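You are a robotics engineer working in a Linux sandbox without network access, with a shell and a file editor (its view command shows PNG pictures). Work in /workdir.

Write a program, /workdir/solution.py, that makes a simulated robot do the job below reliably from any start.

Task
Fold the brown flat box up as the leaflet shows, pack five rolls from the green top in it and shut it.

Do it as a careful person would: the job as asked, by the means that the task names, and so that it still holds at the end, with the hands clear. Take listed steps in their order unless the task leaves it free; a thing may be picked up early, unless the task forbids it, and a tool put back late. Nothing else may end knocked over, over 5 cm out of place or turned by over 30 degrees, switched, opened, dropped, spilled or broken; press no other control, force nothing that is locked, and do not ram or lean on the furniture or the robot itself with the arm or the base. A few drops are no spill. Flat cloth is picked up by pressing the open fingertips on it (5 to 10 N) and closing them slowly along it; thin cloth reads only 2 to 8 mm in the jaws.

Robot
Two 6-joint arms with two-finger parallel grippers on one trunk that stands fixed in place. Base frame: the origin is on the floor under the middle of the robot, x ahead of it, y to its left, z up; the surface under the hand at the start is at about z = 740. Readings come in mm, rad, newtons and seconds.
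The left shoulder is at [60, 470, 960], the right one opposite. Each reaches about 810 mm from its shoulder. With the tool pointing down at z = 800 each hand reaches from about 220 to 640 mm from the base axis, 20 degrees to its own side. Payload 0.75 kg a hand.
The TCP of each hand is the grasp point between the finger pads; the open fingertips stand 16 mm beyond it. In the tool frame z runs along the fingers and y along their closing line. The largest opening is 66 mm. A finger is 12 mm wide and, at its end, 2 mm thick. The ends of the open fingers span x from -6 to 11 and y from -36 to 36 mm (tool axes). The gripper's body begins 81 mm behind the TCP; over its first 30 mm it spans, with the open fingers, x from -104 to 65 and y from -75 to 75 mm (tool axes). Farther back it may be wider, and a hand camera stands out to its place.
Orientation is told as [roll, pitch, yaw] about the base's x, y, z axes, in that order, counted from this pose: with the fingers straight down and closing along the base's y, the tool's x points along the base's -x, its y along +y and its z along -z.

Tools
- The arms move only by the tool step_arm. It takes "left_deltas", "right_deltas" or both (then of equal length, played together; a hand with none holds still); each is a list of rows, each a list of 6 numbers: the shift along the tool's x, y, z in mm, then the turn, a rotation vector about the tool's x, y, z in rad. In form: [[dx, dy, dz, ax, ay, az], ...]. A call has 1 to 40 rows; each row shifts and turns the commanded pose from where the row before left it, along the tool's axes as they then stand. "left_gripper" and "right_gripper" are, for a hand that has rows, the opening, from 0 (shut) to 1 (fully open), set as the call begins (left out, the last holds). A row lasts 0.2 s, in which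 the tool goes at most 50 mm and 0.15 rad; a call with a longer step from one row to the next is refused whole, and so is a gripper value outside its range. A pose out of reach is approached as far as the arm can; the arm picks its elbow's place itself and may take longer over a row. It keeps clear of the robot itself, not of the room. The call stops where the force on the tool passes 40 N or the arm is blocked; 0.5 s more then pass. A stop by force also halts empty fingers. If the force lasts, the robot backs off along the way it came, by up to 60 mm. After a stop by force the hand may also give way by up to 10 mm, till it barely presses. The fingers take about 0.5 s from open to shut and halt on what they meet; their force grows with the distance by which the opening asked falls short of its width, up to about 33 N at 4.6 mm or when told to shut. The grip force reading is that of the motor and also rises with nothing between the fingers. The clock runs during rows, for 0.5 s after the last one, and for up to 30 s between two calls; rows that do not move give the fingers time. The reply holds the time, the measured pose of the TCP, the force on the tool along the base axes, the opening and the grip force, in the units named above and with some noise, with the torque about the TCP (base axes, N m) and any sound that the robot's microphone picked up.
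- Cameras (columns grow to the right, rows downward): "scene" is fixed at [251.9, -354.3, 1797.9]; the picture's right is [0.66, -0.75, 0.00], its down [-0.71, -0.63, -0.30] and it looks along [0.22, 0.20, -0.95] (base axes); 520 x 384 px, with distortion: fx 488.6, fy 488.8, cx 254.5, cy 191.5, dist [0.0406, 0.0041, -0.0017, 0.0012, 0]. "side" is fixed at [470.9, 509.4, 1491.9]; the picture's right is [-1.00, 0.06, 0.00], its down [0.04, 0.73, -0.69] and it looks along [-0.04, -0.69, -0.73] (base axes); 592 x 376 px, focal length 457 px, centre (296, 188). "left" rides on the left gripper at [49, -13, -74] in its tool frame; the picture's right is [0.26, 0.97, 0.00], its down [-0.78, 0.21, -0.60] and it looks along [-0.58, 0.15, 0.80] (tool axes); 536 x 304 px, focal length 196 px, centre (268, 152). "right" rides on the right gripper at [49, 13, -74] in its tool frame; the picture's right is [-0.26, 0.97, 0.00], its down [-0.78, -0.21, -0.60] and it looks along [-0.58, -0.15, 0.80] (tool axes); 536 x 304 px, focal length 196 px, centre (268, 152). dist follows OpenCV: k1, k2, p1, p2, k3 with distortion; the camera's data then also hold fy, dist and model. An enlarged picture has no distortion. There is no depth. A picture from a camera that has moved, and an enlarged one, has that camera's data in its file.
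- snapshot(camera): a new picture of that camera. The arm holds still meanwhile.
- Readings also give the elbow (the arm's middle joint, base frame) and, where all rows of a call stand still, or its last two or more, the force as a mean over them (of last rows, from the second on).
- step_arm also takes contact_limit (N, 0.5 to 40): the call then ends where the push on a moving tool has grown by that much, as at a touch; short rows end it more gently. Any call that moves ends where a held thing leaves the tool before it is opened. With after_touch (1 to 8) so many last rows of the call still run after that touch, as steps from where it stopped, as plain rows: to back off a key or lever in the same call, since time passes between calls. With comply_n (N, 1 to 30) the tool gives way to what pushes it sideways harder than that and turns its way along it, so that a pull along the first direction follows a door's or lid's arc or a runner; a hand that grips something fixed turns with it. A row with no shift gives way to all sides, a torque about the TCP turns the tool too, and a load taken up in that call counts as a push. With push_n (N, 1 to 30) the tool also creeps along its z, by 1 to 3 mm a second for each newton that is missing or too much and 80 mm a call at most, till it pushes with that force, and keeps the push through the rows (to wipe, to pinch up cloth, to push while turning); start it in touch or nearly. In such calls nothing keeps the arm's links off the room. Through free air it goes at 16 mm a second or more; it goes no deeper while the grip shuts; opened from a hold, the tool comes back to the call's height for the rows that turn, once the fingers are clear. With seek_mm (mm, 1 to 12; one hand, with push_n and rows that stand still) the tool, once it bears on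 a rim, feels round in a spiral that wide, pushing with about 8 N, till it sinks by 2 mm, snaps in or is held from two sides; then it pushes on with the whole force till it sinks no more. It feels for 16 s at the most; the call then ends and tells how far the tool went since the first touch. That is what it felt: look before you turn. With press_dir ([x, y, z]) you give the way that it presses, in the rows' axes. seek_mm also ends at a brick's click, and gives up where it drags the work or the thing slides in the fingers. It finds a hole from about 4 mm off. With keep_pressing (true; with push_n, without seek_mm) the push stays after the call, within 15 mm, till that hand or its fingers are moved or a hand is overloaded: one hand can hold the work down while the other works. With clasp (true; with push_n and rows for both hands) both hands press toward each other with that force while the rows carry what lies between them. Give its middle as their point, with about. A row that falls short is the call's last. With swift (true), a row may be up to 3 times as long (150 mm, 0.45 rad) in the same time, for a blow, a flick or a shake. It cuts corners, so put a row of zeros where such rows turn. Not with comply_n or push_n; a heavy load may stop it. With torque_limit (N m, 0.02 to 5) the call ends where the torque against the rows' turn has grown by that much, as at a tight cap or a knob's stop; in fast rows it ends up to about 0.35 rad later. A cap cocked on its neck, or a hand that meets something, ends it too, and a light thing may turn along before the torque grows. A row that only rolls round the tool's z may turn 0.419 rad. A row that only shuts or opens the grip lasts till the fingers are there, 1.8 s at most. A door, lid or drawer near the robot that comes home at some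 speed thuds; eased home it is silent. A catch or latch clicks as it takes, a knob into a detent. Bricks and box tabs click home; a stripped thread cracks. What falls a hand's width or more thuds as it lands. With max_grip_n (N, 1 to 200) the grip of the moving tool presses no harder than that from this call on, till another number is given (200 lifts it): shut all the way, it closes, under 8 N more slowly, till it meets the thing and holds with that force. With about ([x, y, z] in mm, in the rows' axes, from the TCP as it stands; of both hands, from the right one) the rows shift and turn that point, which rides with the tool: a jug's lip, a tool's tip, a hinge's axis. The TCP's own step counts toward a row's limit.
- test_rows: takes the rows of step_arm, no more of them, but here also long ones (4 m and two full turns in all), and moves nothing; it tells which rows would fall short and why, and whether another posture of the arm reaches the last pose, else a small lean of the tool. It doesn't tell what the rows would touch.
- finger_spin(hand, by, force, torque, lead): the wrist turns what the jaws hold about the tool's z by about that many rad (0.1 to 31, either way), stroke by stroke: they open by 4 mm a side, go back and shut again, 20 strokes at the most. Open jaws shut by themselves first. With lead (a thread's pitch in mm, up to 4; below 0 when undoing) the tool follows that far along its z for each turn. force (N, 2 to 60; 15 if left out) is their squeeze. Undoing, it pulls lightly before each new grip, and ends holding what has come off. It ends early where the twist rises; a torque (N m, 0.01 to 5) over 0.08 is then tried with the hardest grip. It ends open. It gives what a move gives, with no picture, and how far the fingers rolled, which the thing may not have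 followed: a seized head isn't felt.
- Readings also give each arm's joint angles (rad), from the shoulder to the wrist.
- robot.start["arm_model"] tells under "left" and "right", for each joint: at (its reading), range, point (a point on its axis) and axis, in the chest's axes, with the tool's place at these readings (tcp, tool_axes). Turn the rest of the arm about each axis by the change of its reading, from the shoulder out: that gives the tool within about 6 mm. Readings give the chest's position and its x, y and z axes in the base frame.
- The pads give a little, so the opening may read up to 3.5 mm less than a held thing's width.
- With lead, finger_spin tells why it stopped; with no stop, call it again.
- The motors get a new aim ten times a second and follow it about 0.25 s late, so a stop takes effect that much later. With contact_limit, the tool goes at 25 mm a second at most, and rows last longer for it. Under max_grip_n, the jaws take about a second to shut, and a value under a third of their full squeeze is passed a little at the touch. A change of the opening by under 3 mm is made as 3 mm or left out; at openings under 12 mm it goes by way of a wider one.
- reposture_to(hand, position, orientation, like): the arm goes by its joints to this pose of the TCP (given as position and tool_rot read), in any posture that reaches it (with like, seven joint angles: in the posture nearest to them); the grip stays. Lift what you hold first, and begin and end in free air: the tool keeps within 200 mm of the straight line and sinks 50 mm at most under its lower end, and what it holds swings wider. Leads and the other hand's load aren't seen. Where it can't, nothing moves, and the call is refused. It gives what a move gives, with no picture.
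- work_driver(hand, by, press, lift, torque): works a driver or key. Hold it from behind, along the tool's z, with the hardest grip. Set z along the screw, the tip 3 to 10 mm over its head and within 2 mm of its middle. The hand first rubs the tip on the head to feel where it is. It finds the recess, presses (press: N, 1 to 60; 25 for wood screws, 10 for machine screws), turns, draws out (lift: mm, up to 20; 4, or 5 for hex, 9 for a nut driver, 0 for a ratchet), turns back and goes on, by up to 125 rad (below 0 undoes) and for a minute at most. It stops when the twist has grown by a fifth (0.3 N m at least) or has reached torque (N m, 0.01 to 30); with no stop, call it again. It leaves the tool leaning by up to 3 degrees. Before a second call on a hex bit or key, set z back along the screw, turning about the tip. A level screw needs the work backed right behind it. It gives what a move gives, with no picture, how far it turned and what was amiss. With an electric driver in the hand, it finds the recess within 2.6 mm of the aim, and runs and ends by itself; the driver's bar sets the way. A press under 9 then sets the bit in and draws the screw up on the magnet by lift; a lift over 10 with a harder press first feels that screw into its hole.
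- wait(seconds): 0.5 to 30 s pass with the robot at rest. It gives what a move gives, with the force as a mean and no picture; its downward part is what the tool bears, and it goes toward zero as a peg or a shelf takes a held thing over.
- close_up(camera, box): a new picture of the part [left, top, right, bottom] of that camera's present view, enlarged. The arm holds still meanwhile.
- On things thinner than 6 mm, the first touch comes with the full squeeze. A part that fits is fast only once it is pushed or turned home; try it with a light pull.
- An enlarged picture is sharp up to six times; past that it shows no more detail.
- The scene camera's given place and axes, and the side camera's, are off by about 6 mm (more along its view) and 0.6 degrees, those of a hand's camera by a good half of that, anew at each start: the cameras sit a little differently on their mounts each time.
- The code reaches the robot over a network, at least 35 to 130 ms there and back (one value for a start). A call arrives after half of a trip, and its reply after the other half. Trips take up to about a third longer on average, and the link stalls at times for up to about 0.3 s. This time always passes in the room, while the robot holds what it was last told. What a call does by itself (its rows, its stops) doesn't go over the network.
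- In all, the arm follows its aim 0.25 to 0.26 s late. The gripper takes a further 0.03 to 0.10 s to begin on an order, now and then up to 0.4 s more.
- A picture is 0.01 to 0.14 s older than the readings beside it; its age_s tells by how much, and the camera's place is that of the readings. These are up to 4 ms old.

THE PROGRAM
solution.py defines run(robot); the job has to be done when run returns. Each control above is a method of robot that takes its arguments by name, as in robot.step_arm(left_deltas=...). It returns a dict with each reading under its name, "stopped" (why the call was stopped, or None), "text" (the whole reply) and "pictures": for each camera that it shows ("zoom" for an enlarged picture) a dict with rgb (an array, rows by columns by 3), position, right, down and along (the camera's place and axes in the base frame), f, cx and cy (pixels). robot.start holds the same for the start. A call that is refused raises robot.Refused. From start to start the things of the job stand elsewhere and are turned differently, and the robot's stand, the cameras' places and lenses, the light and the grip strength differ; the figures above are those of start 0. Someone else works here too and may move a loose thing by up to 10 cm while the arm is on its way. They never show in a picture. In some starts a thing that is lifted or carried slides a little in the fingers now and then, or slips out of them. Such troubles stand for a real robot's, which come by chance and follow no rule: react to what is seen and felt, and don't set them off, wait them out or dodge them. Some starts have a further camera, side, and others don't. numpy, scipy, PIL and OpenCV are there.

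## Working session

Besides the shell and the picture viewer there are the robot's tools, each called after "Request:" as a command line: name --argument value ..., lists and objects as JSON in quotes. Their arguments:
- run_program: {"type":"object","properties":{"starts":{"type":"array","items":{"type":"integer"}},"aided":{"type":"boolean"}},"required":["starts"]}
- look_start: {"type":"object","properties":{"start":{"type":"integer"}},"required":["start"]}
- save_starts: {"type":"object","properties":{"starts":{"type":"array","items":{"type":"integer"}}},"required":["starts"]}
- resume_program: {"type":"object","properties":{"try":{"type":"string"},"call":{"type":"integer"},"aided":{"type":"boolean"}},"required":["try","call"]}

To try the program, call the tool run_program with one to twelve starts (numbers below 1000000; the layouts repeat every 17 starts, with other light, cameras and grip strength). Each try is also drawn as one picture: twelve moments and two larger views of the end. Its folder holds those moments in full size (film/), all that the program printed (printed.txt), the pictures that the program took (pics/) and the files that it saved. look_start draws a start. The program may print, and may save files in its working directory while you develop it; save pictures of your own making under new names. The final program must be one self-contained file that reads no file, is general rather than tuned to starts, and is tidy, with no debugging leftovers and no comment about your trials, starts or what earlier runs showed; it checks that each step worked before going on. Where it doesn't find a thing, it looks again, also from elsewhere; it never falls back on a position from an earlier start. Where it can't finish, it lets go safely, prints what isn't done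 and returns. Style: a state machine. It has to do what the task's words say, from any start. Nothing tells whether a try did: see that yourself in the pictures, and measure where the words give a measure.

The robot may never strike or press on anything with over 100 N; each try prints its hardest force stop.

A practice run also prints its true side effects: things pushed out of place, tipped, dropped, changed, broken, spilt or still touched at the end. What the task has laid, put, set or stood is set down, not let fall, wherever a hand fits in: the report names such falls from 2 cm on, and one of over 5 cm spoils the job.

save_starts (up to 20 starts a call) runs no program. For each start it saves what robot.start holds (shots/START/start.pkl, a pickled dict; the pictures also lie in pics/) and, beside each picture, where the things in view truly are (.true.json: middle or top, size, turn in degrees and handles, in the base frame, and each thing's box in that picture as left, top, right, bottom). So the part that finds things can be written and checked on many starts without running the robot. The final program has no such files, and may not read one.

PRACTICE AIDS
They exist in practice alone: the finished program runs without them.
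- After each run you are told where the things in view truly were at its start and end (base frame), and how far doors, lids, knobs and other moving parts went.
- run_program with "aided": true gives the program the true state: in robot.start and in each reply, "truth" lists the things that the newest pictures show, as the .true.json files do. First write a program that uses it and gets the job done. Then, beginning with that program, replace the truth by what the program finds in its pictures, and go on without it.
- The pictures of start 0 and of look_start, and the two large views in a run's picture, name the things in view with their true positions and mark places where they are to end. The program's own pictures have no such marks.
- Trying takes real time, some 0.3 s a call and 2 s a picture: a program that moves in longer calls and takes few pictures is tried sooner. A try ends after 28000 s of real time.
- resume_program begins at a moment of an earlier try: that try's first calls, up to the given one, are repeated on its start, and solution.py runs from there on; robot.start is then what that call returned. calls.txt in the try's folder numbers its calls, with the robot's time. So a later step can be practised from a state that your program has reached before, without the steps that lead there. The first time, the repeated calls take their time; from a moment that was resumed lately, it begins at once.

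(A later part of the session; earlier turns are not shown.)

```bash
cd /workdir; cat src/4_rig.py src/5_moves.py
```

```text
# ------------------------------------------------------------------------------------------------------------ arms

LEVER = vec(450, 450, 350, 200, 200, 40)
STIFFNESS = vec(43, 265, 227, 10.4, 37, 10.4) * 1e3
FULL_GRIP = 200


def pose_read(reading, hand):
    rot = Rotation.from_euler("xyz", reading[hand + "_tool_rot"]).as_matrix() @ DOWN
    return frame(rot, reading[hand + "_position"])


def row_of(a, b):
    d = inverse(a) @ b
    return [float(x) for x in (*d[:3, 3], *rotvec_of(d[:3, :3]))]


class Hand:
    """One arm with its gripper and camera. It is led by its joints, ahead of them by what their friction takes."""

    def __init__(self, name, robot, world):
        self.name, self.robot, self.world = name, robot, world
        self.read(robot.start)
        self.learned = {1: np.zeros(6), -1: np.zeros(6)}
        self.taken_at, self.clicks, self.other, self.cast = None, 0, None, None
        self.start_here()
        picture = robot.start["pictures"][name]
        self.given_mount, self.fitted_mount = inverse(self.reading) @ View(name, picture).given, None
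        self.view(picture)

    def read(self, reading):
        self.reading = pose_read(reading, self.name)
        listed = np.delete(reading[self.name + "_joint angles"], 2)
        q = joints_for(self.name, self.reading, listed)
        self.q = listed if q is None or abs(listed[4]) < 0.1 else q
        self.width, self.grip = reading[self.name + "_width"], reading[self.name + "_grasp_force"]
        self.force = np.linalg.norm(reading[self.name + "_ft_force"])

    def start_here(self):
        self.sent, self.aim = self.reading, self.q.copy()
        self.way, self.lag, self.run_up, self.press = np.zeros(6), np.zeros(6), np.zeros(6), 0.0

    def drop_plans(self):
        """Forgets what was planned and not played."""
        commanded = joints_for(self.name, self.sent, self.q)
        self.aim, self.press = self.q.copy(), 0.0
        self.lag = np.zeros(6) if commanded is None else np.clip(self.q - commanded, -0.03, 0.03)

    @property
    def pose(self):
        return self.world.tool(self.name, self.q)

    @property
    def goal(self):
        return self.world.tool(self.name, self.aim)

    def joints(self, pose):
        offset = self.world.x[JOINT_OFFSET[self.name]]
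        q = joints_for(self.name, pose, self.aim + offset)
        if q is None:
            raise Setback(f"a pose is out of the {self.name} hand's reach")
        return q - offset

    def wrist_turn(self, pose):
        """How far the last joint is turned at a pose; large where it is out of reach."""
        q = joints_for(self.name, pose)
        return 9.0 if q is None else abs(q[5])

    def friction_lag(self, q, way):
        behind = apply(arm_frames(self.name, q)[-1], vec(0, 0, -90))
        reach = np.linalg.norm((behind - SHOULDER[self.name])[:2])
        forward = vec(-4, -17, -6, -3, -7, -4) * 1e-3 + self.learned[1]
        backward = vec(3, max(12 + 0.1 * (reach - 280), 12), 10, 4, 3, 3) * 1e-3 + self.learned[-1]
        return np.where(way > 0, forward, backward)

    def plan(self, poses, step=30.0, twist=0.11, press=0.0, at=0.0):
        """Commands that carry the tool through true poses, at last pressing down with a point of its closing line."""
        commands, self.run_up = [], np.zeros(6)
        poses = spaced([self.goal] + list(poses), step, twist)
        for pose, push in zip(poses, np.linspace(self.press, press, len(poses) + 1)[1:]):
            q = self.joints(pose)
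            dq = q - self.aim
            way = np.where(np.abs(dq) < 1e-6, self.way, np.sign(dq))
            self.run_up = np.where(way == self.way, self.run_up, 0) + np.abs(dq)
            self.lag += np.clip(self.friction_lag(q, way) - self.lag, -8 * np.abs(dq), 8 * np.abs(dq))
            self.aim, self.way = q, way
            wrench = np.concatenate([-push * EZ, np.cross(pose[:3, :3] @ (TIP + at * EY), -push * EZ)])
            lead = jacobian(self.name, q).T @ wrench / STIFFNESS
            lead[1] *= np.interp(self.lag[1], (-0.01, 0.02), (1.0, 1.35))
            commands.append(arm_frames(self.name, q - self.lag + lead)[-1])
        self.press = press
        return commands

    def correction(self):
        """The next command that takes up what is left of the joints' misses."""
        miss = self.aim - self.q
        for j in np.flatnonzero(np.abs(miss) * LEVER > 0.5):
            way = np.sign(miss[j])
            ahead = self.q[j] - (self.aim[j] - self.lag[j])
            usual = self.friction_lag(self.aim, np.full(6, way))[j]
            if way != self.way[j] or way * (ahead - usual) > 0.004:
                self.lag[j] = usual + way * 0.002
            else:
                self.lag[j] -= 0.8 * miss[j]
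            self.way[j] = way
        return arm_frames(self.name, self.aim - self.lag)[-1]

    def send(self, commands, width=None, grip=None):
        """Plays commands, with an opening in mm and a limit on the grip in N."""
        orders, stops = {} if grip is None else {"max_grip_n": grip}, 0
        if width is not None:
            orders[self.name + "_gripper"] = float(np.clip(width / OPEN, 0, 1))
        while commands:
            commands = spaced([self.sent] + commands, 48, 0.14)
            part, commands = commands[:40], commands[40:]
            orders[self.name + "_deltas"] = [row_of(a, b) for a, b in zip([self.sent] + part, part)]
            reply = self.robot.step_arm(**orders)
            self.read(reply)
            self.other.read(reply)
            self.sent = part[-1]
            self.listen(reply)
            beyond = next((key for key in reply if "out of reach" in key), None)
            if reply["stopped"]:
                row, kept = re.search(r"row (\d+)", reply["stopped"]), self.other.sent
                self.other.sent = self.other.reading
                self.reset_commands(reply)
                stops += 1
                if not ("left the tool" in reply["stopped"] and row) or self.taken_at is not None or stops > 4:
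                    self.other.start_here()
                    self.start_here()
                    raise Setback(reply["stopped"])
                commands = part[int(row.group(1)) - 1:] + commands
                if self.other.press or self.other.width < 20:
                    self.other.send([kept])
            elif beyond:
                self.reset_commands(reply)
                self.start_here()
                raise Setback(beyond)

    def reset_commands(self, reply):
        """After a stop the commanded pose is not known; this makes it that of the readings."""
        place, angles, joints = (list(reply[f"{self.name}_{key}"]) for key in ("position", "tool_rot", "joint angles"))
        self.sent = self.reading
        with contextlib.suppress(self.robot.Refused):
            self.listen(self.robot.reposture_to(hand=self.name, position=place, orientation=angles, like=joints))

    def listen(self, reply):
        self.clicks += str(reply.get("heard", "")).count("click")

    def push(self, poses, width=None, grip=None, settle=0, tolerance=1.0, **way):
        """Goes through poses, in touch with something or not, and corrects the last up to `settle` times."""
        self.send(self.plan(poses, **way), width, grip)
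        self.settle(settle, tolerance)

    def move(self, poses, width=None, grip=None, settle=0, tolerance=1.0, **way):
        """Goes through poses in free air, and learns from the miss how the joints lag."""
        self.send(self.plan(poses, **way), width, grip)
        for j in np.flatnonzero(self.run_up > 0.02):
            self.learned[int(self.way[j])][j] += 0.4 * np.clip(self.q[j] - self.aim[j], -0.015, 0.015)
        self.settle(settle, tolerance)

    def settle(self, times, tolerance):
        for _ in range(times):
            mm, degrees = apart(self.goal @ shift(*TIP), self.pose @ shift(*TIP))
            if mm < tolerance and degrees < tolerance / 2:
                return
            self.send([self.correction()])

    def set_width(self, width, rows=2, grip=None):
        self.send([self.sent] * rows, width, grip)

    def travel(self, goal, width=None, above=110.0, then=(), **way):
        """Goes up, across and down to a pose, turning the wrist the way that keeps it off its stops."""
        a, b = self.pose, goal.copy()
        a[2, 3], b[2, 3] = max(a[2, 3], TABLE_Z + above), max(b[2, 3], TABLE_Z + above)
        a, b = (pose if (near := within_reach(self.name, pose, 6)) is None else near for pose in (a, b))
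        qa = self.joints(a) + self.world.x[JOINT_OFFSET[self.name]]
        qb = joints_for(self.name, b)
        if qb is None:
            raise Setback(f"a pose is out of the {self.name} hand's reach")
        if abs(qb[3]) > 2:
            qb = joints_for(self.name, b, np.zeros(6))
        path = [frame(arm_frames(self.name, qa + k * (qb - qa))[-1][:3, :3], a[:3, 3] + k * (b - a)[:3, 3])
                for k in np.linspace(0, 1, 7)]
        path = [pose if (near := within_reach(self.name, pose, 5)) is None else near for pose in path]
        grip = FULL_GRIP if self.taken_at is None else None
        self.move(path + [goal, *then], width, grip, step=45, twist=0.13, **way)

    def view(self, picture):
        view = View(self.name, picture, self.cast)
        if self.fitted_mount is None and self.width > OPEN - 4:
            self.fitted_mount = fit_mount(view, self.given_mount, self.width)
        q = joints_for(self.name, view.given @ inverse(self.given_mount), self.q)
        view.joints = self.q.copy() if q is None or abs(self.q[4]) < 0.1 else q
        view.mount = self.given_mount if self.fitted_mount is None else self.fitted_mount
        view.pose = self.world.camera(view)
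        return view

    def look(self):
        view = self.view(self.robot.snapshot(camera=self.name)["pictures"][self.name])
        view.hide(view.pose @ inverse(view.mount), self.width)
        view.hide(self.other.pose, self.other.width)
        return view


def jaws(base, side, point, roll, width, lean=0.0):
    """Jaws that close along a frame's x, with the inner fingertip at a point and the outer one rolled up."""
    rot = turn_deg(-EY, roll) @ turn_deg(EX, lean) @ np.column_stack([side * EY, side * EX, -EZ])
    return base @ frame(rot, point - rot @ (TIP - side * width / 2 * EY))


class Across:
    """Poses of a hand whose jaws close across one of the box's creases, in that crease's frame."""

    def __init__(self, hand, name, along=0.0, lean=0.0):
        self.hand, self.local, self.lean = hand, crease_frame(name, along), lean
        turns = {}
        for self.side in (1, -1):
            upright = within_reach(hand.name, self.inner(vec(0, 0, 20), 0, OPEN, 0))
            turns[self.side] = 9.0 if upright is None else hand.wrist_turn(upright)
        self.side = min(turns, key=turns.get)

    @property
    def frame(self):
        return self.hand.world.box() @ self.local

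    def inner(self, point, roll, width, lean=None):
        return jaws(self.frame, self.side, point, roll, width, self.lean if lean is None else lean)

    def middle(self, point, roll, width, lean=None):
        return self.inner(point - width / 2 * xz(roll), roll, width, lean)

    def outer(self, point, roll, width=OPEN, lean=None):
        return self.inner(point - width * xz(roll), roll, width, lean)

    def inner_tip(self):
        return apply(inverse(self.frame) @ self.hand.pose, TIP - self.side * self.hand.width / 2 * EY)
# ----------------------------------------------------------------------------------------------------------- moves

PRESSED = -0.5
MOST_ROLL = 47
PAD_SLOPE = 5.0
BACK_SLOPE = 24.7
FLAP_ALONG = {"near side": 0, "far side": -45, "near wing": -227, "far wing": -245, "tuck": 0, "rim": 0}


def up(mm):
    return shift(0, 0, mm)


def span(length, pin, fold, roll):
    """With the inner fingertip `pin` before the crease: the opening at which the outer finger meets the flap, and
    how far up its pad the flap's edge is."""
    over = length * sin(fold - roll) - pin * sin(roll) - HALF * cos(roll)
    if fold - roll > 90 - PAD_SLOPE:
        return (pin * sin(fold) + HALF + HALF * cos(fold)) / sin(fold - roll), over
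    reach = (length * cos(fold) + pin) * cos(roll) + (length * sin(fold) - HALF) * sin(roll)
    return reach + HALF * sin(fold - roll) - sin(PAD_SLOPE) * over, over


def rest_after(fold):
    """Where a crease springs back to from a fold."""
    return max(0.59 * (fold - 15), 0.0)


class FlapPass:
    """One pass of one hand over a flap: the inner finger pins the card, the outer one rolls the flap up and over.
    On a flat flap, `outer` (0 to 1) shifts the press from the inner finger to the outer one."""

    def __init__(self, across, name, outer):
        self.across, self.hand, self.name, self.slid = across, across.hand, name, False
        self.length = FLAP_LENGTH[name]
        self.outward = unit((across.frame[:3, 3] - SHOULDER[self.hand.name])[:2]) @ across.frame[:2, 0]
        self.start = max(self.hand.world.fold(name), 0.0)
        extent = span(self.length, 0, self.start, 0)[0]
        self.pin = min(61 - extent, 12 if self.start < 8 else 0.8 * self.length)
        self.width = min(extent + self.pin + (5 if self.start < 38 else 11), OPEN)
        self.outer = outer if self.start < 6 else 0.0
        self.roll = np.interp(self.start, (6, 10, 30), (-2.4, -1.5, 1)) - 1.2 * self.outer

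    def over(self, height=None):
        if height is None:
            height = max(self.length * sin(self.start) + 14, 30)
        return self.across.inner(vec(-self.pin, 0, height), self.roll, self.width)

    def lean(self):
        """The lean along the crease that keeps the wrist from lying straight as the hand rolls."""
        def bend(lean):
            poses = (self.across.inner(vec(-20, 0, 30), roll, 2, lean) for roll in range(25, 53, 7))
            return min(0.4, *(0 if (q := joints_for(self.hand.name, pose)) is None else q[4] for pose in poses))
        return max((0, 10, -10), key=lambda lean: bend(lean) - abs(lean) * 1e-3)

    def draw_in(self):
        """Draws the outer fingertip along the top against the flap's edge, so that the inner one lands as far from
        the crease as the jaws allow. Away from the shoulder the fingertip digs in, and is eased until it slides."""
        hand, at = self.hand, self.across.side * self.width / 2

        def pose(height):
            return self.across.outer(vec(self.width - self.pin, 0, height - HALF), -6.5, self.width)

        down = hand.plan([pose(0)], 3, 0.05) + hand.plan([pose(-1)], 0.5, 0.1, 5, at)
        self.pin += 9
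        digs = self.outward < 0.3
        hand.send(down + hand.plan([pose(-1)], 2, 0.1, -2 if digs else 5, at))
        for _ in range(3):
            if digs and self.across.inner_tip()[0] + self.pin > 4:
                hand.push([pose(-1)], press=hand.press - 4, at=at)

    def land(self):
        hand = self.hand
        at = -self.across.side * self.width * np.interp(self.start, (6, 10, 30), (0.25, 0.45, 0.5)) * (1 - self.outer)
        hand.move([self.over()], settle=1)
        hand.move([self.over(5)], step=15, settle=2, tolerance=0.8)
        if self.name == "rim" or self.outer:
            self.draw_in()
        hand.send(hand.plan([self.over(0)], 4, 0.1) + hand.plan([self.over(PRESSED)], 0.3, 0.1, 14, at))
        if not 21 < hand.force < 28:
            hand.push([self.over(PRESSED)], press=np.clip(39 - hand.force, 4, 24), at=at)

    def fold(self, last):
        """Folds the flap toward `last` as far as this hold allows; gives how far that is."""
        hand, across, length, start = self.hand, self.across, self.length, self.start
        side, lean = across.side, self.lean()
        press = min(hand.press, 14) + np.interp(self.outward, (-0.7, 0, 0.7), (-2, 1, 5))
        tip, pin, pull, first = self.pin, self.pin, 0.0, []
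        if start < 38:
            hand.set_width(self.width - 14, rows=1, grip=8)
            tip, pin, pull = -across.inner_tip()[0], hand.width + 0.5 - span(length, 0, start, 0)[0], 3.0
            self.slid = start < 6 and tip < 1.5
            first = hand.plan([across.inner(vec(-tip - pull, 0, PRESSED), self.roll, hand.width)], 2, 0.025,
                              press, -side * hand.width / 4)
        over = span(length, pin, start, 0)[1]
        most = next((roll for roll in range(MOST_ROLL, 20, -3)
                     if spare_reach(hand.name, across.inner(vec(-tip - 6, 0, 0), roll, 15, lean)) > 12), 20)
        rolls = np.linspace(0, most, 48)
        folds = [a + min(math.degrees(math.asin(min((over + pin * sin(a) + HALF * cos(a)) / length, 1))), 80)
                 for a in rolls]
        end = last if folds[-1] - most > 43 else min(folds[-1], last)
        pad = most + PAD_SLOPE
        while span(length, pin, end, most)[0] < 3 or (
                end > 140 and (length * cos(end) + pin) * cos(pad) + (length * sin(end) - HALF) * sin(pad) < 0):
            end -= 1

        def at(fold):
            roll = np.interp(fold, folds, rolls)
            width = span(length, pin, fold, roll)[0]
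            point = vec(-tip - pull * (1 + min((fold - start) / 40, 1)), 0, PRESSED)
            return across.inner(point, roll, width, lean * np.clip((roll - 12) / 20, 0, 1)), width

        stops = np.linspace(start, end, math.ceil((end - start) / 22) + 1)
        for a, b in zip(stops, stops[1:]):
            width, press = at(b)[1], max(press - max(hand.force - 30, 0) - 1.5 * (a > 60), 6)
            path = hand.plan([at(fold)[0] for fold in np.linspace(a, b, 4)[1:]], 4, 0.035 if a < 25 else 0.06,
                             press, -side * width / 2)
            grip = 5 if self.name == "rim" and a > 30 else 9 if b < 70 else 13
            try:
                hand.send(first + path, max(width - (6 if b < 100 else 1.5), 0), grip)
            except Setback:
                end = (a + b) / 2
                break
            if self.name == "rim" and a < 6 and hand.width < 61.5:
                end, self.slid = b, hand.grip > 3
                break
            first = []
        tip, pull = -across.inner_tip()[0], 0.0
        hand.push([at(end)[0]], press=4, at=-side * hand.width / 2)
        back = max(rest_after(end), start) - 6
        for fold in np.linspace(end, back, math.ceil((end - back) / 24) + 1)[1:]:
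            pose, width = at(fold)
            hand.push([pose], width + 1, FULL_GRIP, step=8, twist=0.1, press=3, at=-side * width / 2)
        hand.send(hand.plan([up(3) @ pose], 2, 0.1) + hand.plan([up(length + 14) @ pose], 25, 0.1))
        return end


FINGERTIP = np.array([(x, y, 0) for x in (-4.65, 4.65) for y in (0, 3.1)])


def ear_pose(hand, name, fold, width=20.0, gap=0.0):
    """One fingertip low on the outer face of an ear that stands at this fold, leaning away from the other hand."""
    s, e = (1 if "far" in name else -1), (1 if "front" in name else -1)
    box, ear = hand.world.box(), panel_frames({PANELS[name][0]: 77, name: fold})[name]
    point, normal = apply(ear, vec(118.5 * s, 126 * e, -HALF)), -ear[:3, 2]
    lean = turn_deg(EY, s * np.interp(fold, (20, 70, 140), (5, 0, -16)))
    pose = within_reach(hand.name, box @ about(point, lean) @ pointing(point, -90 * e, 24, 180), 19)
    if pose is None:
        raise Setback(f"the {name} is out of reach")
    clear = (-(FINGERTIP * (1, -s * e, 1)) @ (inverse(box) @ pose)[:3, :3].T @ normal).max()
    aside = box[:3, :3] @ (normal * clear + s * gap * EX)
    return frame(pos=aside) @ pose @ shift(0, s * e * width / 2, 0)


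def ear_view(name):
    """Where a hand looks at an ear from, in the box's frame."""
    s, e = (1 if "far" in name else -1), (1 if "front" in name else -1)
    return pointing(vec(50 * s - 20, 125 * e, 100), -75 * e, 10)


def lip_point(front, lip, r, off=0.0):
    """A point on the outer face of the rim and inner wall, r from the rim's crease (the front crease's frame)."""
    return (WALL * xz(front) + RIM * xz(front + min(0.75 * lip, 90)) + (r - RIM) * xz(front + lip)
            + (HALF + off) * xz(front + lip - 90))


def front_folds(front, lip):
    rim = min(0.75 * lip, 82)
    return {"front": front, "rim": rim, "inner": lip - rim}


def side_pose(box, name, r, fold, out=0.0, lift=0.0):
    """The right hand astride a side wall, r from its crease, leaning to the back."""
    s = 1 if "far" in name else -1
    tip = vec(s * (106.5 + r * cos(fold) + out), -25, r * sin(fold) + lift)
    return box @ about(tip, turn_deg(EY, s * (90 - fold))) @ pointing(tip, 90, 25, 180)


def paddle(across, back, lid, at=134.0, width=OPEN):
    """The back of the inner finger under the lid, `at` from its crease."""
    roll = -45
    end = WALL * xz(back) + LID * xz(back + lid) + HALF * xz(back + lid - 90)
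    tip = end - (LID - at) * xz(max(back + lid, 90 + BACK_SLOPE + roll))
    return across.inner(tip + 3.1 * xz(roll) * np.clip((160 - back - lid) / 50, 0, 1), roll, width)


def poke(across, y, z, roll=-50):
    """Shut fingertips that come from before the front wall, at a point of the box's middle plane."""
    return across.inner(vec(y - 81.6, 0, z - HALF) + 3.1 * xz(roll), roll, 0)


def tuck_face(rise, fold, off=0.0):
    """y and z of a point low on the tuck flap's outer face but above the rim, with the lid so far from shut."""
    way = rise - fold
    y, z = (vec(-81.6 + LID * cos(rise), 54.2 + LID * sin(rise)) + 36 * vec(cos(way), sin(way))
            + (HALF + off) * vec(-sin(way), cos(way)))
    return y, max(z, 64)


def is_in(box, point):
    return (np.abs(apply(inverse(box), vec(*point, 0))[:2]) < (106, 81)).all()


def floor_at(box, point):
    return TABLE_Z + CARD if is_in(box, point) else TABLE_Z


def roll_hold(hand, point, tilt, others, box):
    """The pose in which a hand, so much tilted, has a roll with its fingers clear of other rolls and walls, or None."""
    if np.linalg.norm(point - SHOULDER[hand][:2]) > 600 + HAND * sin(tilt):
        return None
    outward, spare = bearing(point - SHOULDER[hand][:2]), 12 if tilt < 42 else 5
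    for toward in outward + np.array(sorted(range(-85, 91, 5), key=abs)):
        pose = pointing(vec(*point, floor_at(box, point) + 13), toward, tilt) @ shift(0, 0, 6)
        parts = apply(pose, [(TIP[0], side * 39, 8) for side in (1, -1)] + [(65, y, -81) for y in (-45, 0, 45)])
        low = parts[parts[:, 2] < TABLE_Z + ROLL_HEIGHT + 12, :2]
        if (all(np.linalg.norm(low - other, axis=1).min() > ROLL_RADIUS + 15 for other in others)
                and clear_of_walls(box, pose) and all(is_handy(hand, up(z) @ pose, spare) for z in (0, 65))):
            return pose
    return None


def clear_of_walls(box, pose):
    """Whether the open fingers stay off the walls of the box as the tool comes straight down to a pose."""
    fingers = apply(inverse(box) @ pose, [finger_section(side, 62, back) for side in (1, -1) for back in (0, 25, 48)])
    beyond = np.maximum(np.abs(fingers[..., 0]) - 106, np.abs(fingers[..., 1] + 2.5) - 75)
    return (beyond < 0).all() or (beyond > 13).all()
```

```bash
cd /workdir; tail -60 runs/165_start425/log.txt | cut -c1-260; grep -n "within_reach" -A14 src/1_geometry.py | head -60; cat src/dev.py
```

```text
   stop; stopped in row 1 (right hand): the held thing left the tool; the commanded pose is now the measured one forces before ([1.4, -0.6, -0.2], [-16.2, -8.6, 23.9]) after [3.1, -1.2, 3.2] [-0.2, -0.2, 2.3]
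130 188s fold:1147 R1 tip -108,1,22 miss 2,1,0 w50 g0 F-0,-0,2 | NS=30 box 466 -227 19 [stopped: stopped in row 1 (right hand): the held thing left the tool; the commanded ]
132 190s fold:1147 R1 tip -108,1,22 miss 2,1,0 w51 g0 F1,1,5 | NS=30 box 466 -227 19 
133 192s fold:1151 R4 tip -115,1,18 miss 1,1,2 w59 g0 F8,3,8 | NS=30 box 467 -227 19 
134 193s fold:1151 R3 tip -119,1,10 miss 1,1,2 w62 g0 F7,3,8 | NS=30 box 467 -227 19 
135 194s fold:1152 R5 tip -128,-1,68 miss -7,-1,-7 w62 g0 F0,0,-7 | NS=30 box 466 -228 19 
136 196s measure_flap:1491 R8 tip -159,-50,185 miss -3,-0,-7 w66 g0 F12,2,-2 | NS=30 box 466 -228 19 
137 SEE right measure_flap:1491 ok clash 0.01 0.3s box 460 -229 19.2 err [-5.6 -1.1  0.2] NS=28/30
138 199s measure_flap:1491 R8 tip -57,-61,101 miss -5,-1,-11 w66 g0 F-10,-0,2 | NS=30 box 466 -228 19 
139 SEE right measure_flap:1491 ok clash 0.02 0.5s box 461 -230 19.2 err [-5.4 -1.5  0.2] NS=29/30
140 201s fold_flap:1502 R5 tip -124,-1,39 miss -1,-1,-3 w66 g0 F2,0,4 | NS=30 box 466 -228 19 
141 SEE right fold_flap:1503 ok clash 0.02 0.1s box 460 -230 19.3 err [-5.9 -2.   0.3] 
142 202s land:1093 R1 tip -125,-2,38 miss -2,-2,-5 w66 g0 F1,-1,2 | NS=30 box 466 -228 19 
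143 203s land:1093 R1 tip -127,-1,39 miss -4,-1,-4 w66 g0 F4,1,-7 | NS=30 box 466 -228 19 
144 204s land:1094 R3 tip -126,-0,4 miss -3,-0,-3 w66 g0 F2,1,5 | NS=30 box 466 -228 19 
145 205s land:1094 R1 tip -127,1,5 miss -4,1,-2 w66 g0 F1,-0,-6 | NS=30 box 465 -228 19 
146 206s land:1094 R1 tip -127,1,5 miss -4,1,-2 w66 g0 F1,1,-6 | NS=30 box 465 -228 19 
147 207s land:1097 R4 tip -124,2,3 miss -0,2,2 w66 g0 F-3,-1,23 | NS=30 box 466 -228 19 
148 212s fold:1108 R1 tip -122,2,3 miss 1,2,2 w60 g5 F3,0,24 | NS=30 box 464 -228 19 
149 215s fold:1138 R8 tip -119,2,10 miss -4,2,1 w56 g7 F-15,-1,26 | NS=49 box 464 -228 19 
150 216s fold:1138 R6 tip -114,2,15 miss -4,2,1 w50 g6 F-20,-1,30 | NS=71 box 465 -228 19 
151 218s fold:1138 R6 tip -106,2,17 miss -3,2,-0 w35 g0 F-12,-1,23 | NS=100 box 465 -228 19 
   stop; stopped in row 3 (right hand): the force on the tool passed its limit at 40 N (the readings are from after the stop); the commanded pose is now the measured one forces before ([1.7, -0.2, 0.1], [-11.3, -4.5, 22.6]) after [1.3, -0.1, 0.4] [9.0, 5.3, 4.
152 220s fold:1138 R3 tip -102,1,15 miss -4,1,2 w30 g0 F10,2,4 | NS=107 box 469 -228 19 [stopped: stopped in row 3 (right hand): the force on the tool passed its limit at 40]
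154 221s fold:1147 R1 tip -103,0,15 miss 3,0,-1 w31 g0 F16,4,2 | NS=104 box 469 -228 19 
155 222s fold:1151 R2 tip -108,1,19 miss 3,1,3 w51 g2 F13,3,5 | NS=72 box 471 -227 19 
156 223s fold:1151 R3 tip -114,1,14 miss 2,1,2 w56 g5 F8,1,7 | NS=50 box 471 -227 19 
157 224s fold:1151 R3 tip -118,0,8 miss 2,0,2 w59 g0 F9,1,2 | NS=50 box 471 -227 19 
158 226s fold:1152 R5 tip -125,1,69 miss -4,1,-4 w59 g0 F0,0,-8 | NS=50 box 469 -228 19 
159 228s measure_flap:1491 R8 tip -160,-51,189 miss -4,-1,-3 w66 g0 F11,2,-0 | NS=50 box 469 -228 19 
160 SEE right measure_flap:1491 ok clash 0.01 0.6s box 464 -231 18.8 err [-5.4 -2.8 -0.2] NS=49/50
161 231s measure_flap:1491 R8 tip -55,-60,106 miss -3,-0,-5 w66 g0 F-10,-0,2 | NS=50 box 469 -228 19 
162 SEE right measure_flap:1491 ok clash 0.01 0.6s box 465 -230 18.9 err [-4.4 -2.2 -0.1] NS=50/50
163 233s fold_flap:1502 R5 tip -110,-1,56 miss 1,-1,-1 w66 g0 F1,1,5 | NS=50 box 469 -228 19 
164 SEE right fold_flap:1503 ok clash 0.02 0.1s box 464 -230 18.9 err [-5.  -2.3 -0.1] 
165 234s land:1093 R1 tip -110,-1,56 miss -0,-1,-1 w66 g0 F-5,-2,2 | NS=50 box 469 -228 19 
166 235s land:1093 R1 tip -111,0,55 miss -1,0,-2 w66 g0 F11,3,-5 | NS=50 box 469 -228 19 
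167 236s land:1094 R4 tip -110,1,7 miss -0,1,-0 w66 g0 F2,0,5 | NS=50 box 469 -228 19 
168 237s land:1094 R1 tip -111,0,6 miss -1,0,-1 w66 g0 F2,0,5 | NS=50 box 469 -228 19 
169 238s land:1094 R1 tip -111,-1,6 miss -1,-1,-1 w66 g0 F-2,-1,-5 | NS=50 box 469 -228 19 
170 239s land:1097 R4 tip -108,-0,3 miss 2,-0,2 w66 g0 F-2,-1,19 | NS=50 box 470 -228 19 
171 240s land:1099 R1 tip -108,-0,3 miss 2,-0,2 w66 g0 F6,-1,23 | NS=50 box 470 -228 19 
172 241s fold:1138 R4 tip -102,-0,6 miss 1,-0,1 w49 g0 F-8,-1,19 | NS=75 box 467 -229 19 
173 242s fold:1138 R3 tip -96,-0,8 miss 1,-0,0 w35 g0 F-12,-1,21 | NS=97 box 466 -229 19 
174 244s fold:1138 R4 tip -92,-0,10 miss -1,-0,1 w30 g0 F-19,-2,24 | NS=112 box 466 -229 19 
175 245s fold:1138 R6 tip -85,0,10 miss 1,0,0 w22 g0 F-19,-3,22 | NS=134 box 467 -228 19 
176 246s fold:1138 R3 tip -83,0,9 miss -0,0,2 w18 g10 F-17,-1,24 | NBE=-16 NFE=-16 NS=143 box 468 -228 19 
177 247s fold:1147 R1 tip -82,0,9 miss -0,0,2 w17 g11 F-5,0,20 | NBE=-20 NFE=-20 NS=144 box 468 -228 19 
   stop; stopped in row 1 (right hand): the force on the tool passed its limit at 40 N (the readings are from after the stop); the commanded pose is now the measured one forces before ([0.0, 0.3, 0.4], [-5.0, -1.3, 20.2]) after [0.4, 0.0, 0.4] [6.3, 3.2, 0.1]
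178 248s fold:1151 R1 tip -83,1,11 miss 3,1,1 w22 g4 F7,1,0 | NBE=-3 NFE=-3 NS=135 box 469 -228 19 [stopped: stopped in row 1 (right hand): the force on the tool passed its limit at 40]
   stop; stopped (right hand): the held thing left the tool; the commanded pose is now the measured one forces before ([0.4, 0.0, 0.4], [6.3, 3.2, 0.1]) after [0.9, -0.8, 0.7] [-9.7, -5.7, 0.8]
!!! SETBACK near_side stopped in row 1 (right hand): the force on the tool passed its limit at 40 N (the readings are from after the stop); the commanded pose is now the measured one send:910 <- push:931 <- fold:1151 <- fold_flap:1507 <- near_side:1897
180 250s let_go:2104 R2 tip -84,0,15 miss -2,-0,4 w33 g0 F-8,-2,7 | NBE=-6 NFE=-6 NS=122 box 471 -227 19 
181 252s let_go:2105 R6 tip -26,2,67 miss 3,1,2 w34 g0 F-33,-4,2 | FFE=1 NBE=-6 NFE=-6 NS=77 box 502 -216 16 [right hand out of reach, approached as far as the arm can: row 6 (row 6: joint 2, 5 at its end (1 is at the shoulder); short by 6.0 mm]
183 254s let_go:2104 R2 tip -24,2,68 miss 1,0,1 w46 g0 F-6,-1,0 | FFE=1 NBE=-6 NFE=-6 NS=77 box 502 -216 16 
184 256s let_go:2104 R2 tip -24,2,68 miss 0,0,0 w58 g0 F-6,-1,1 | FFE=1 NBE=-6 NFE=-6 NS=77 box 502 -216 16 
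185 258s let_go:2104 R2 tip -24,2,69 miss 0,-0,0 w66 g0 F-6,-1,1 | FFE=1 NBE=-6 NFE=-6 NS=77 box 502 -216 16 
186 259s let_go:2104 R2 tip -24,2,69 miss 0,0,0 w66 g0 F-6,-1,0 | FFE=1 NBE=-6 NFE=-6 NS=77 box 502 -216 16 
SHOT end FFE=1 NBE=-6 NFE=-6 NS=77 box 502 -216 16 [[294.0, 208.0, 750.0, 0.0], [355.0, 211.0, 750.0, 0.0], [422.0, 209.0, 750.0, 0.0], [484.0, 211.0, 750.0, 0.0], [550.0, 211.0, 750.0, 0.0]]
END real 167 offsets [-0.3  0.1 -0.   0.7  1.7  0. ] [ 0.6 -0.1  0.3 -1.9  1.  -0.2]
266:def within_reach(hand, tool, spare=14.0):
267-    """The pose, tilted about its fingertips as far as the arm needs to get there."""
268-    tip = apply(tool, TIP)
269-    axis = np.cross(tip - SHOULDER[hand], EZ)
270-    for tilt in range(46):
271-        tilted = about(tip, turn_deg(axis, tilt)) @ tool
272-        if spare_reach(hand, tilted) > spare:
273-            return tilted
274-    return None
# ================= DEV HOOKS =================
import sys,pickle,base64,zlib,time,traceback,copy
np.set_printoptions(linewidth=200,suppress=True,precision=1)
SHORT={'right side':'near side','left side':'far side','right front ear':'near front ear','left front ear':'far front ear','right back ear':'near back ear','left back ear':'far back ear','front wall':'front','wall top':'rim','inner wall':'inner','back wall':'back','lid':'lid','lid flap':'tuck','right lid wing':'near wing','left lid wing':'far wing'}
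def truth(reply):
    out={}
    for t in reply.get('truth',None) or []:
        n=t['name']
        if n=='brown flat box': out['box']=(*t['centre'],(t['yaw']+360)%360-180,t['tilt'])
        elif 'now' in t and n.startswith('brown'): out[SHORT.get(n[15:],n[15:])]=t['now']
        elif n=='roll': out.setdefault('rolls',[]).append((*t['centre'],t.get('tilt',0)))
    return out
def brief(n): return ''.join(w[0] for w in n.split()).upper() if ' ' in n else n
LOGF=open('log.txt','w'); LOOKF=open('looks.pkl','wb'); MARKS={}; G={}
def log(*a): print(*a,file=LOGF); LOGF.flush()
def where():
    f=sys._getframe(2); names=[]
    while f and len(names)<2:
        n=f.f_code.co_name
        if n not in ('send','push','move','settle','set_width','travel','g','dev_send','look','observe','look_from','dev_see','wrapped','<lambda>','scene_view'): names.append(f'{n}:{f.f_lineno}')
        f=f.f_back
    return names[0]
def tline(tr):
    b=tr.get('box')
    return ' '.join(f'{brief(k)}={v:.0f}' for k,v in sorted(tr.items()) if k not in('box','rolls') and abs(v)>0.6)+(f' box {b[0]:.0f} {b[1]:.0f} {b[3]:.0f}'+(f' UP {b[2]:.0f} {b[4]}' if b[2]>742 or b[4]>1 else '') if b else '')
class Counted:
    def __init__(self,robot,n=0): self._r=robot; self.n=n; self.start=robot.start; self.Refused=robot.Refused; self.last=robot.start; self.picture=None
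    def __getattr__(self,k):
        f=getattr(self._r,k)
        def g(**kw):
            self.n+=1
            r=self.last=f(**kw)
            if 'left_ft_force' in r:
                if r['stopped']: log('   stop;',r['stopped'],'forces before',G.get('F'),'after',r['left_ft_force'],r['right_ft_force'])
                G['F']=r['left_ft_force'],r['right_ft_force']
            if k in('snapshot','close_up'): self.picture=list(r['pictures'].values())[0]
            if k=='step_arm':
                name='left' if 'left_deltas' in kw else 'right'; job=G['job']; hand=getattr(job,name)
                q=joints_for(name,pose_read(r,name),hand.aim); q=hand.q if q is None else q
                B=inverse(job.world.box()); T=B@job.world.tool(name,q); w=r[name+'_width']
                tip=apply(T,TIP); miss=tip-apply(B@hand.goal,TIP); F=B[:3,:3]@np.array(r[name+'_ft_force'])
                f0=lambda v:','.join(f'{x:.0f}' for x in v)
                extra=' '.join(f'[{kk[:60]}: {str(v)[:75]}]' for kk,v in r.items() if (kk not in self.start and kk!='truth' and 'joints allow' not in kk and 'mean force' not in kk and 'stops so far' not in kk and 'stopped in' not in kk) or (kk=='stopped' and v))
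                log(f"{self.n} {r['t']:.0f}s {where()} {name[0].upper()}{len(kw[name+'_deltas'])} tip {f0(tip)} miss {f0(miss)} w{w:.0f} g{r[name+'_grasp_force']:.0f} F{f0(F)} |",tline(truth(r)),extra)
            return r
        return g
_see=World.see
def dev_see(self,view,options=(),reach=12,earlier=()):
    R=G['robot']; tr=truth(R.last); before=dict(x=self.x.copy(),cov=self.cov.copy()); t0=time.time()
    ok=_see(self,view,options,reach,earlier); f=self.folds(); b=tr.get('box')
    p={k:(cv2.imencode('.png',np.ascontiguousarray(v[:,:,::-1]))[1] if k=='rgb' else v) for k,v in R.picture.items()}
    pickle.dump(dict(n=R.n,where=where(),name=view.name,picture=p,hidden=np.packbits(view.hidden),joints=view.joints,mount=getattr(view,'mount',None),options=list(options),reach=reach,earlier=len(earlier),truth=tr,ok=ok,after=self.x.copy(),**before),LOOKF); LOOKF.flush()
    errs=' '.join(f'{brief(k)}={f[k]:.0f}/{tr[k]:.0f}' for k in HINGES if k in tr and (abs(f[k]-tr[k])>3 or (options and k in options[0]))) if tr else ' '.join(f'{brief(k)}={v:.0f}' for k,v in f.items() if abs(v)>0.6)
    log(f"{R.n} SEE {view.name} {where()} {'ok' if ok else 'FAIL'} clash {outline_clash(view,self.box_in(view),panel_frames(f)):.2f} {time.time()-t0:.1f}s box",
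        f'{self.x[0]:.0f} {self.x[1]:.0f} {math.degrees(self.x[2]):.1f}', 'err',vec(self.x[0]-b[0],self.x[1]-b[1],math.degrees(self.x[2])-b[3]) if b else '',errs)
    if OPTS.get('truth')=='1' and tr:
        bad={k:tr[k] for k in HINGES if k in tr and abs(f[k]-tr[k])>5}
        if bad or not ok:
            self.x,self.cov=before['x'],before['cov']
            self.expect({k:tr[k] for k in HINGES if k in tr and (abs(tr[k]-self.fold(k))>2 or k in bad)},1.0)
            if b and not ok and view.name!='scene':
                for i,(v,s) in enumerate(((b[0],3),(b[1],3),(math.radians(b[3]),0.02))): self.reset(i,v,s)
            ok2=_see(self,view,(),reach); log('    truth used',list(bad),ok2); ok=ok2 or bool(b)
    return ok
World.see=dev_see
def snapshot_job(job):
    d={k:v for k,v in job.__dict__.items() if k not in('robot','world','left','right','scene','pinning')}
    hands={h.name:{k:v for k,v in h.__dict__.items() if k not in('robot','world','other')} for h in (job.left,job.right)}
    scene={k:v for k,v in job.scene.__dict__.items() if not(isinstance(v,np.ndarray) and v.size>100)}
    return copy.deepcopy(dict(job=d,hands=hands,world=job.world.__dict__,scene=scene,pinning=job.pinning.name if job.pinning else None))
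def restore_job(m,robot):
    job=Job.__new__(Job); job.creased={'near side','far side'}; job.__dict__.update(m['job']); job.robot=robot; job.world=World(); job.world.__dict__.update(m['world'])
    if len(job.world.x)==59: k=np.r_[0:23,29:59]; job.world.x=job.world.x[k]; job.world.cov=job.world.cov[np.ix_(k,k)]
    for n,d in m['hands'].items():
        h=Hand.__new__(Hand); h.__dict__.update(d); h.robot,h.world=robot,job.world; h.__dict__.setdefault("taken_at",None); h.__dict__.setdefault("cast",None); setattr(job,n,h)
    job.left.other,job.right.other=job.right,job.left
    job.scene=View.__new__(View); job.scene.__dict__.update(m['scene']); job.pinning=getattr(job,m['pinning']) if m['pinning'] else None
    return job
def fingerprint(r):
    if 'right_position' in r: return np.array([*r['left_position'],*r['right_position'],r['t']])
    p=list(r['pictures'].values())[0]; return np.array([*p['position'],p['f'],p['cx'],p['cy'],p['rgb'].mean()])
def mismatch(m,r):
    if 'right_position' in r: return sum(np.abs(m['hands'][h]['reading'][:3,3]-r[h+'_position']).sum() for h in SHOULDER)
    return np.abs(m['print']-fingerprint(r)).sum()
def mark(label,state=None):
    key=f"{label}.{G['robot'].n}"; MARKS[key]=dict(snapshot_job(G['job']),call=G['robot'].n,state=state or label,print=fingerprint(G['robot'].last))
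    pickle.dump(MARKS,open('marks.pkl','wb')); log('=== MARK',key,f"real {time.time()-G['t0']:.0f}")
class Enough(Exception): pass
def wrap_state(name):
    f=getattr(Job,name)
    def wrapped(self):
        mark(name)
        if name==OPTS.get('stop'): raise Enough()
        try: return f(self)
        except (*TROUBLES,G['robot'].Refused) as e:
            log('!!! SETBACK',name,e,' <- '.join(f'{x.name}:{x.lineno}' for x in traceback.extract_tb(e.__traceback__)[:0:-1]))
            G['setbacks']=G.get('setbacks',0)+1
            if G['setbacks']>int(OPTS.get('setbacks',99)): raise Enough()
            raise
    setattr(Job,name,wrapped)
def shot(name,centre=(0,0,30),half=190):
    job=G['job']; job.scene_view(apply(job.world.box(),[np.array(centre)+half*vec(np.cos(a),np.sin(a),0) for a in np.arange(0,6.28,0.5)]))
    cv2.imwrite(name+'.png',G['robot'].picture['rgb'][:,:,::-1]); log('SHOT',name,tline(truth(G['robot'].last)),np.round(truth(G['robot'].last).get('rolls',[])).tolist())
real_run=run
def run(robot):
    G['t0']=time.time()
    for n in STEPS: wrap_state(n)
    if STATE and robot.start.get("t",1)>0:
        m=min(pickle.loads(zlib.decompress(base64.b64decode(STATE))),key=lambda m:mismatch(m,robot.start)); R=G['robot']=Counted(robot,m['call']); job=restore_job(m,R); state=OPTS.get('state',m['state'])
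    else:
        R=G['robot']=Counted(robot); job=Job(R); state='survey'
    G['job']=job; log('start keys',list(robot.start)[:5])
    try:
        if 'experiment' in globals(): experiment(job)
        else: print('last state',work_through(job,state))
    except Enough: pass
    except Exception: log(traceback.format_exc()[-700:]); print(traceback.format_exc()[-300:])
    shot('end'); log('END real',round(time.time()-G['t0']),'offsets',*(np.degrees(job.world.x[s]) for s in JOINT_OFFSET.values()))
    print('calls',R.n,'setbacks',G.get('setbacks',0)); print(' '*2600)
```

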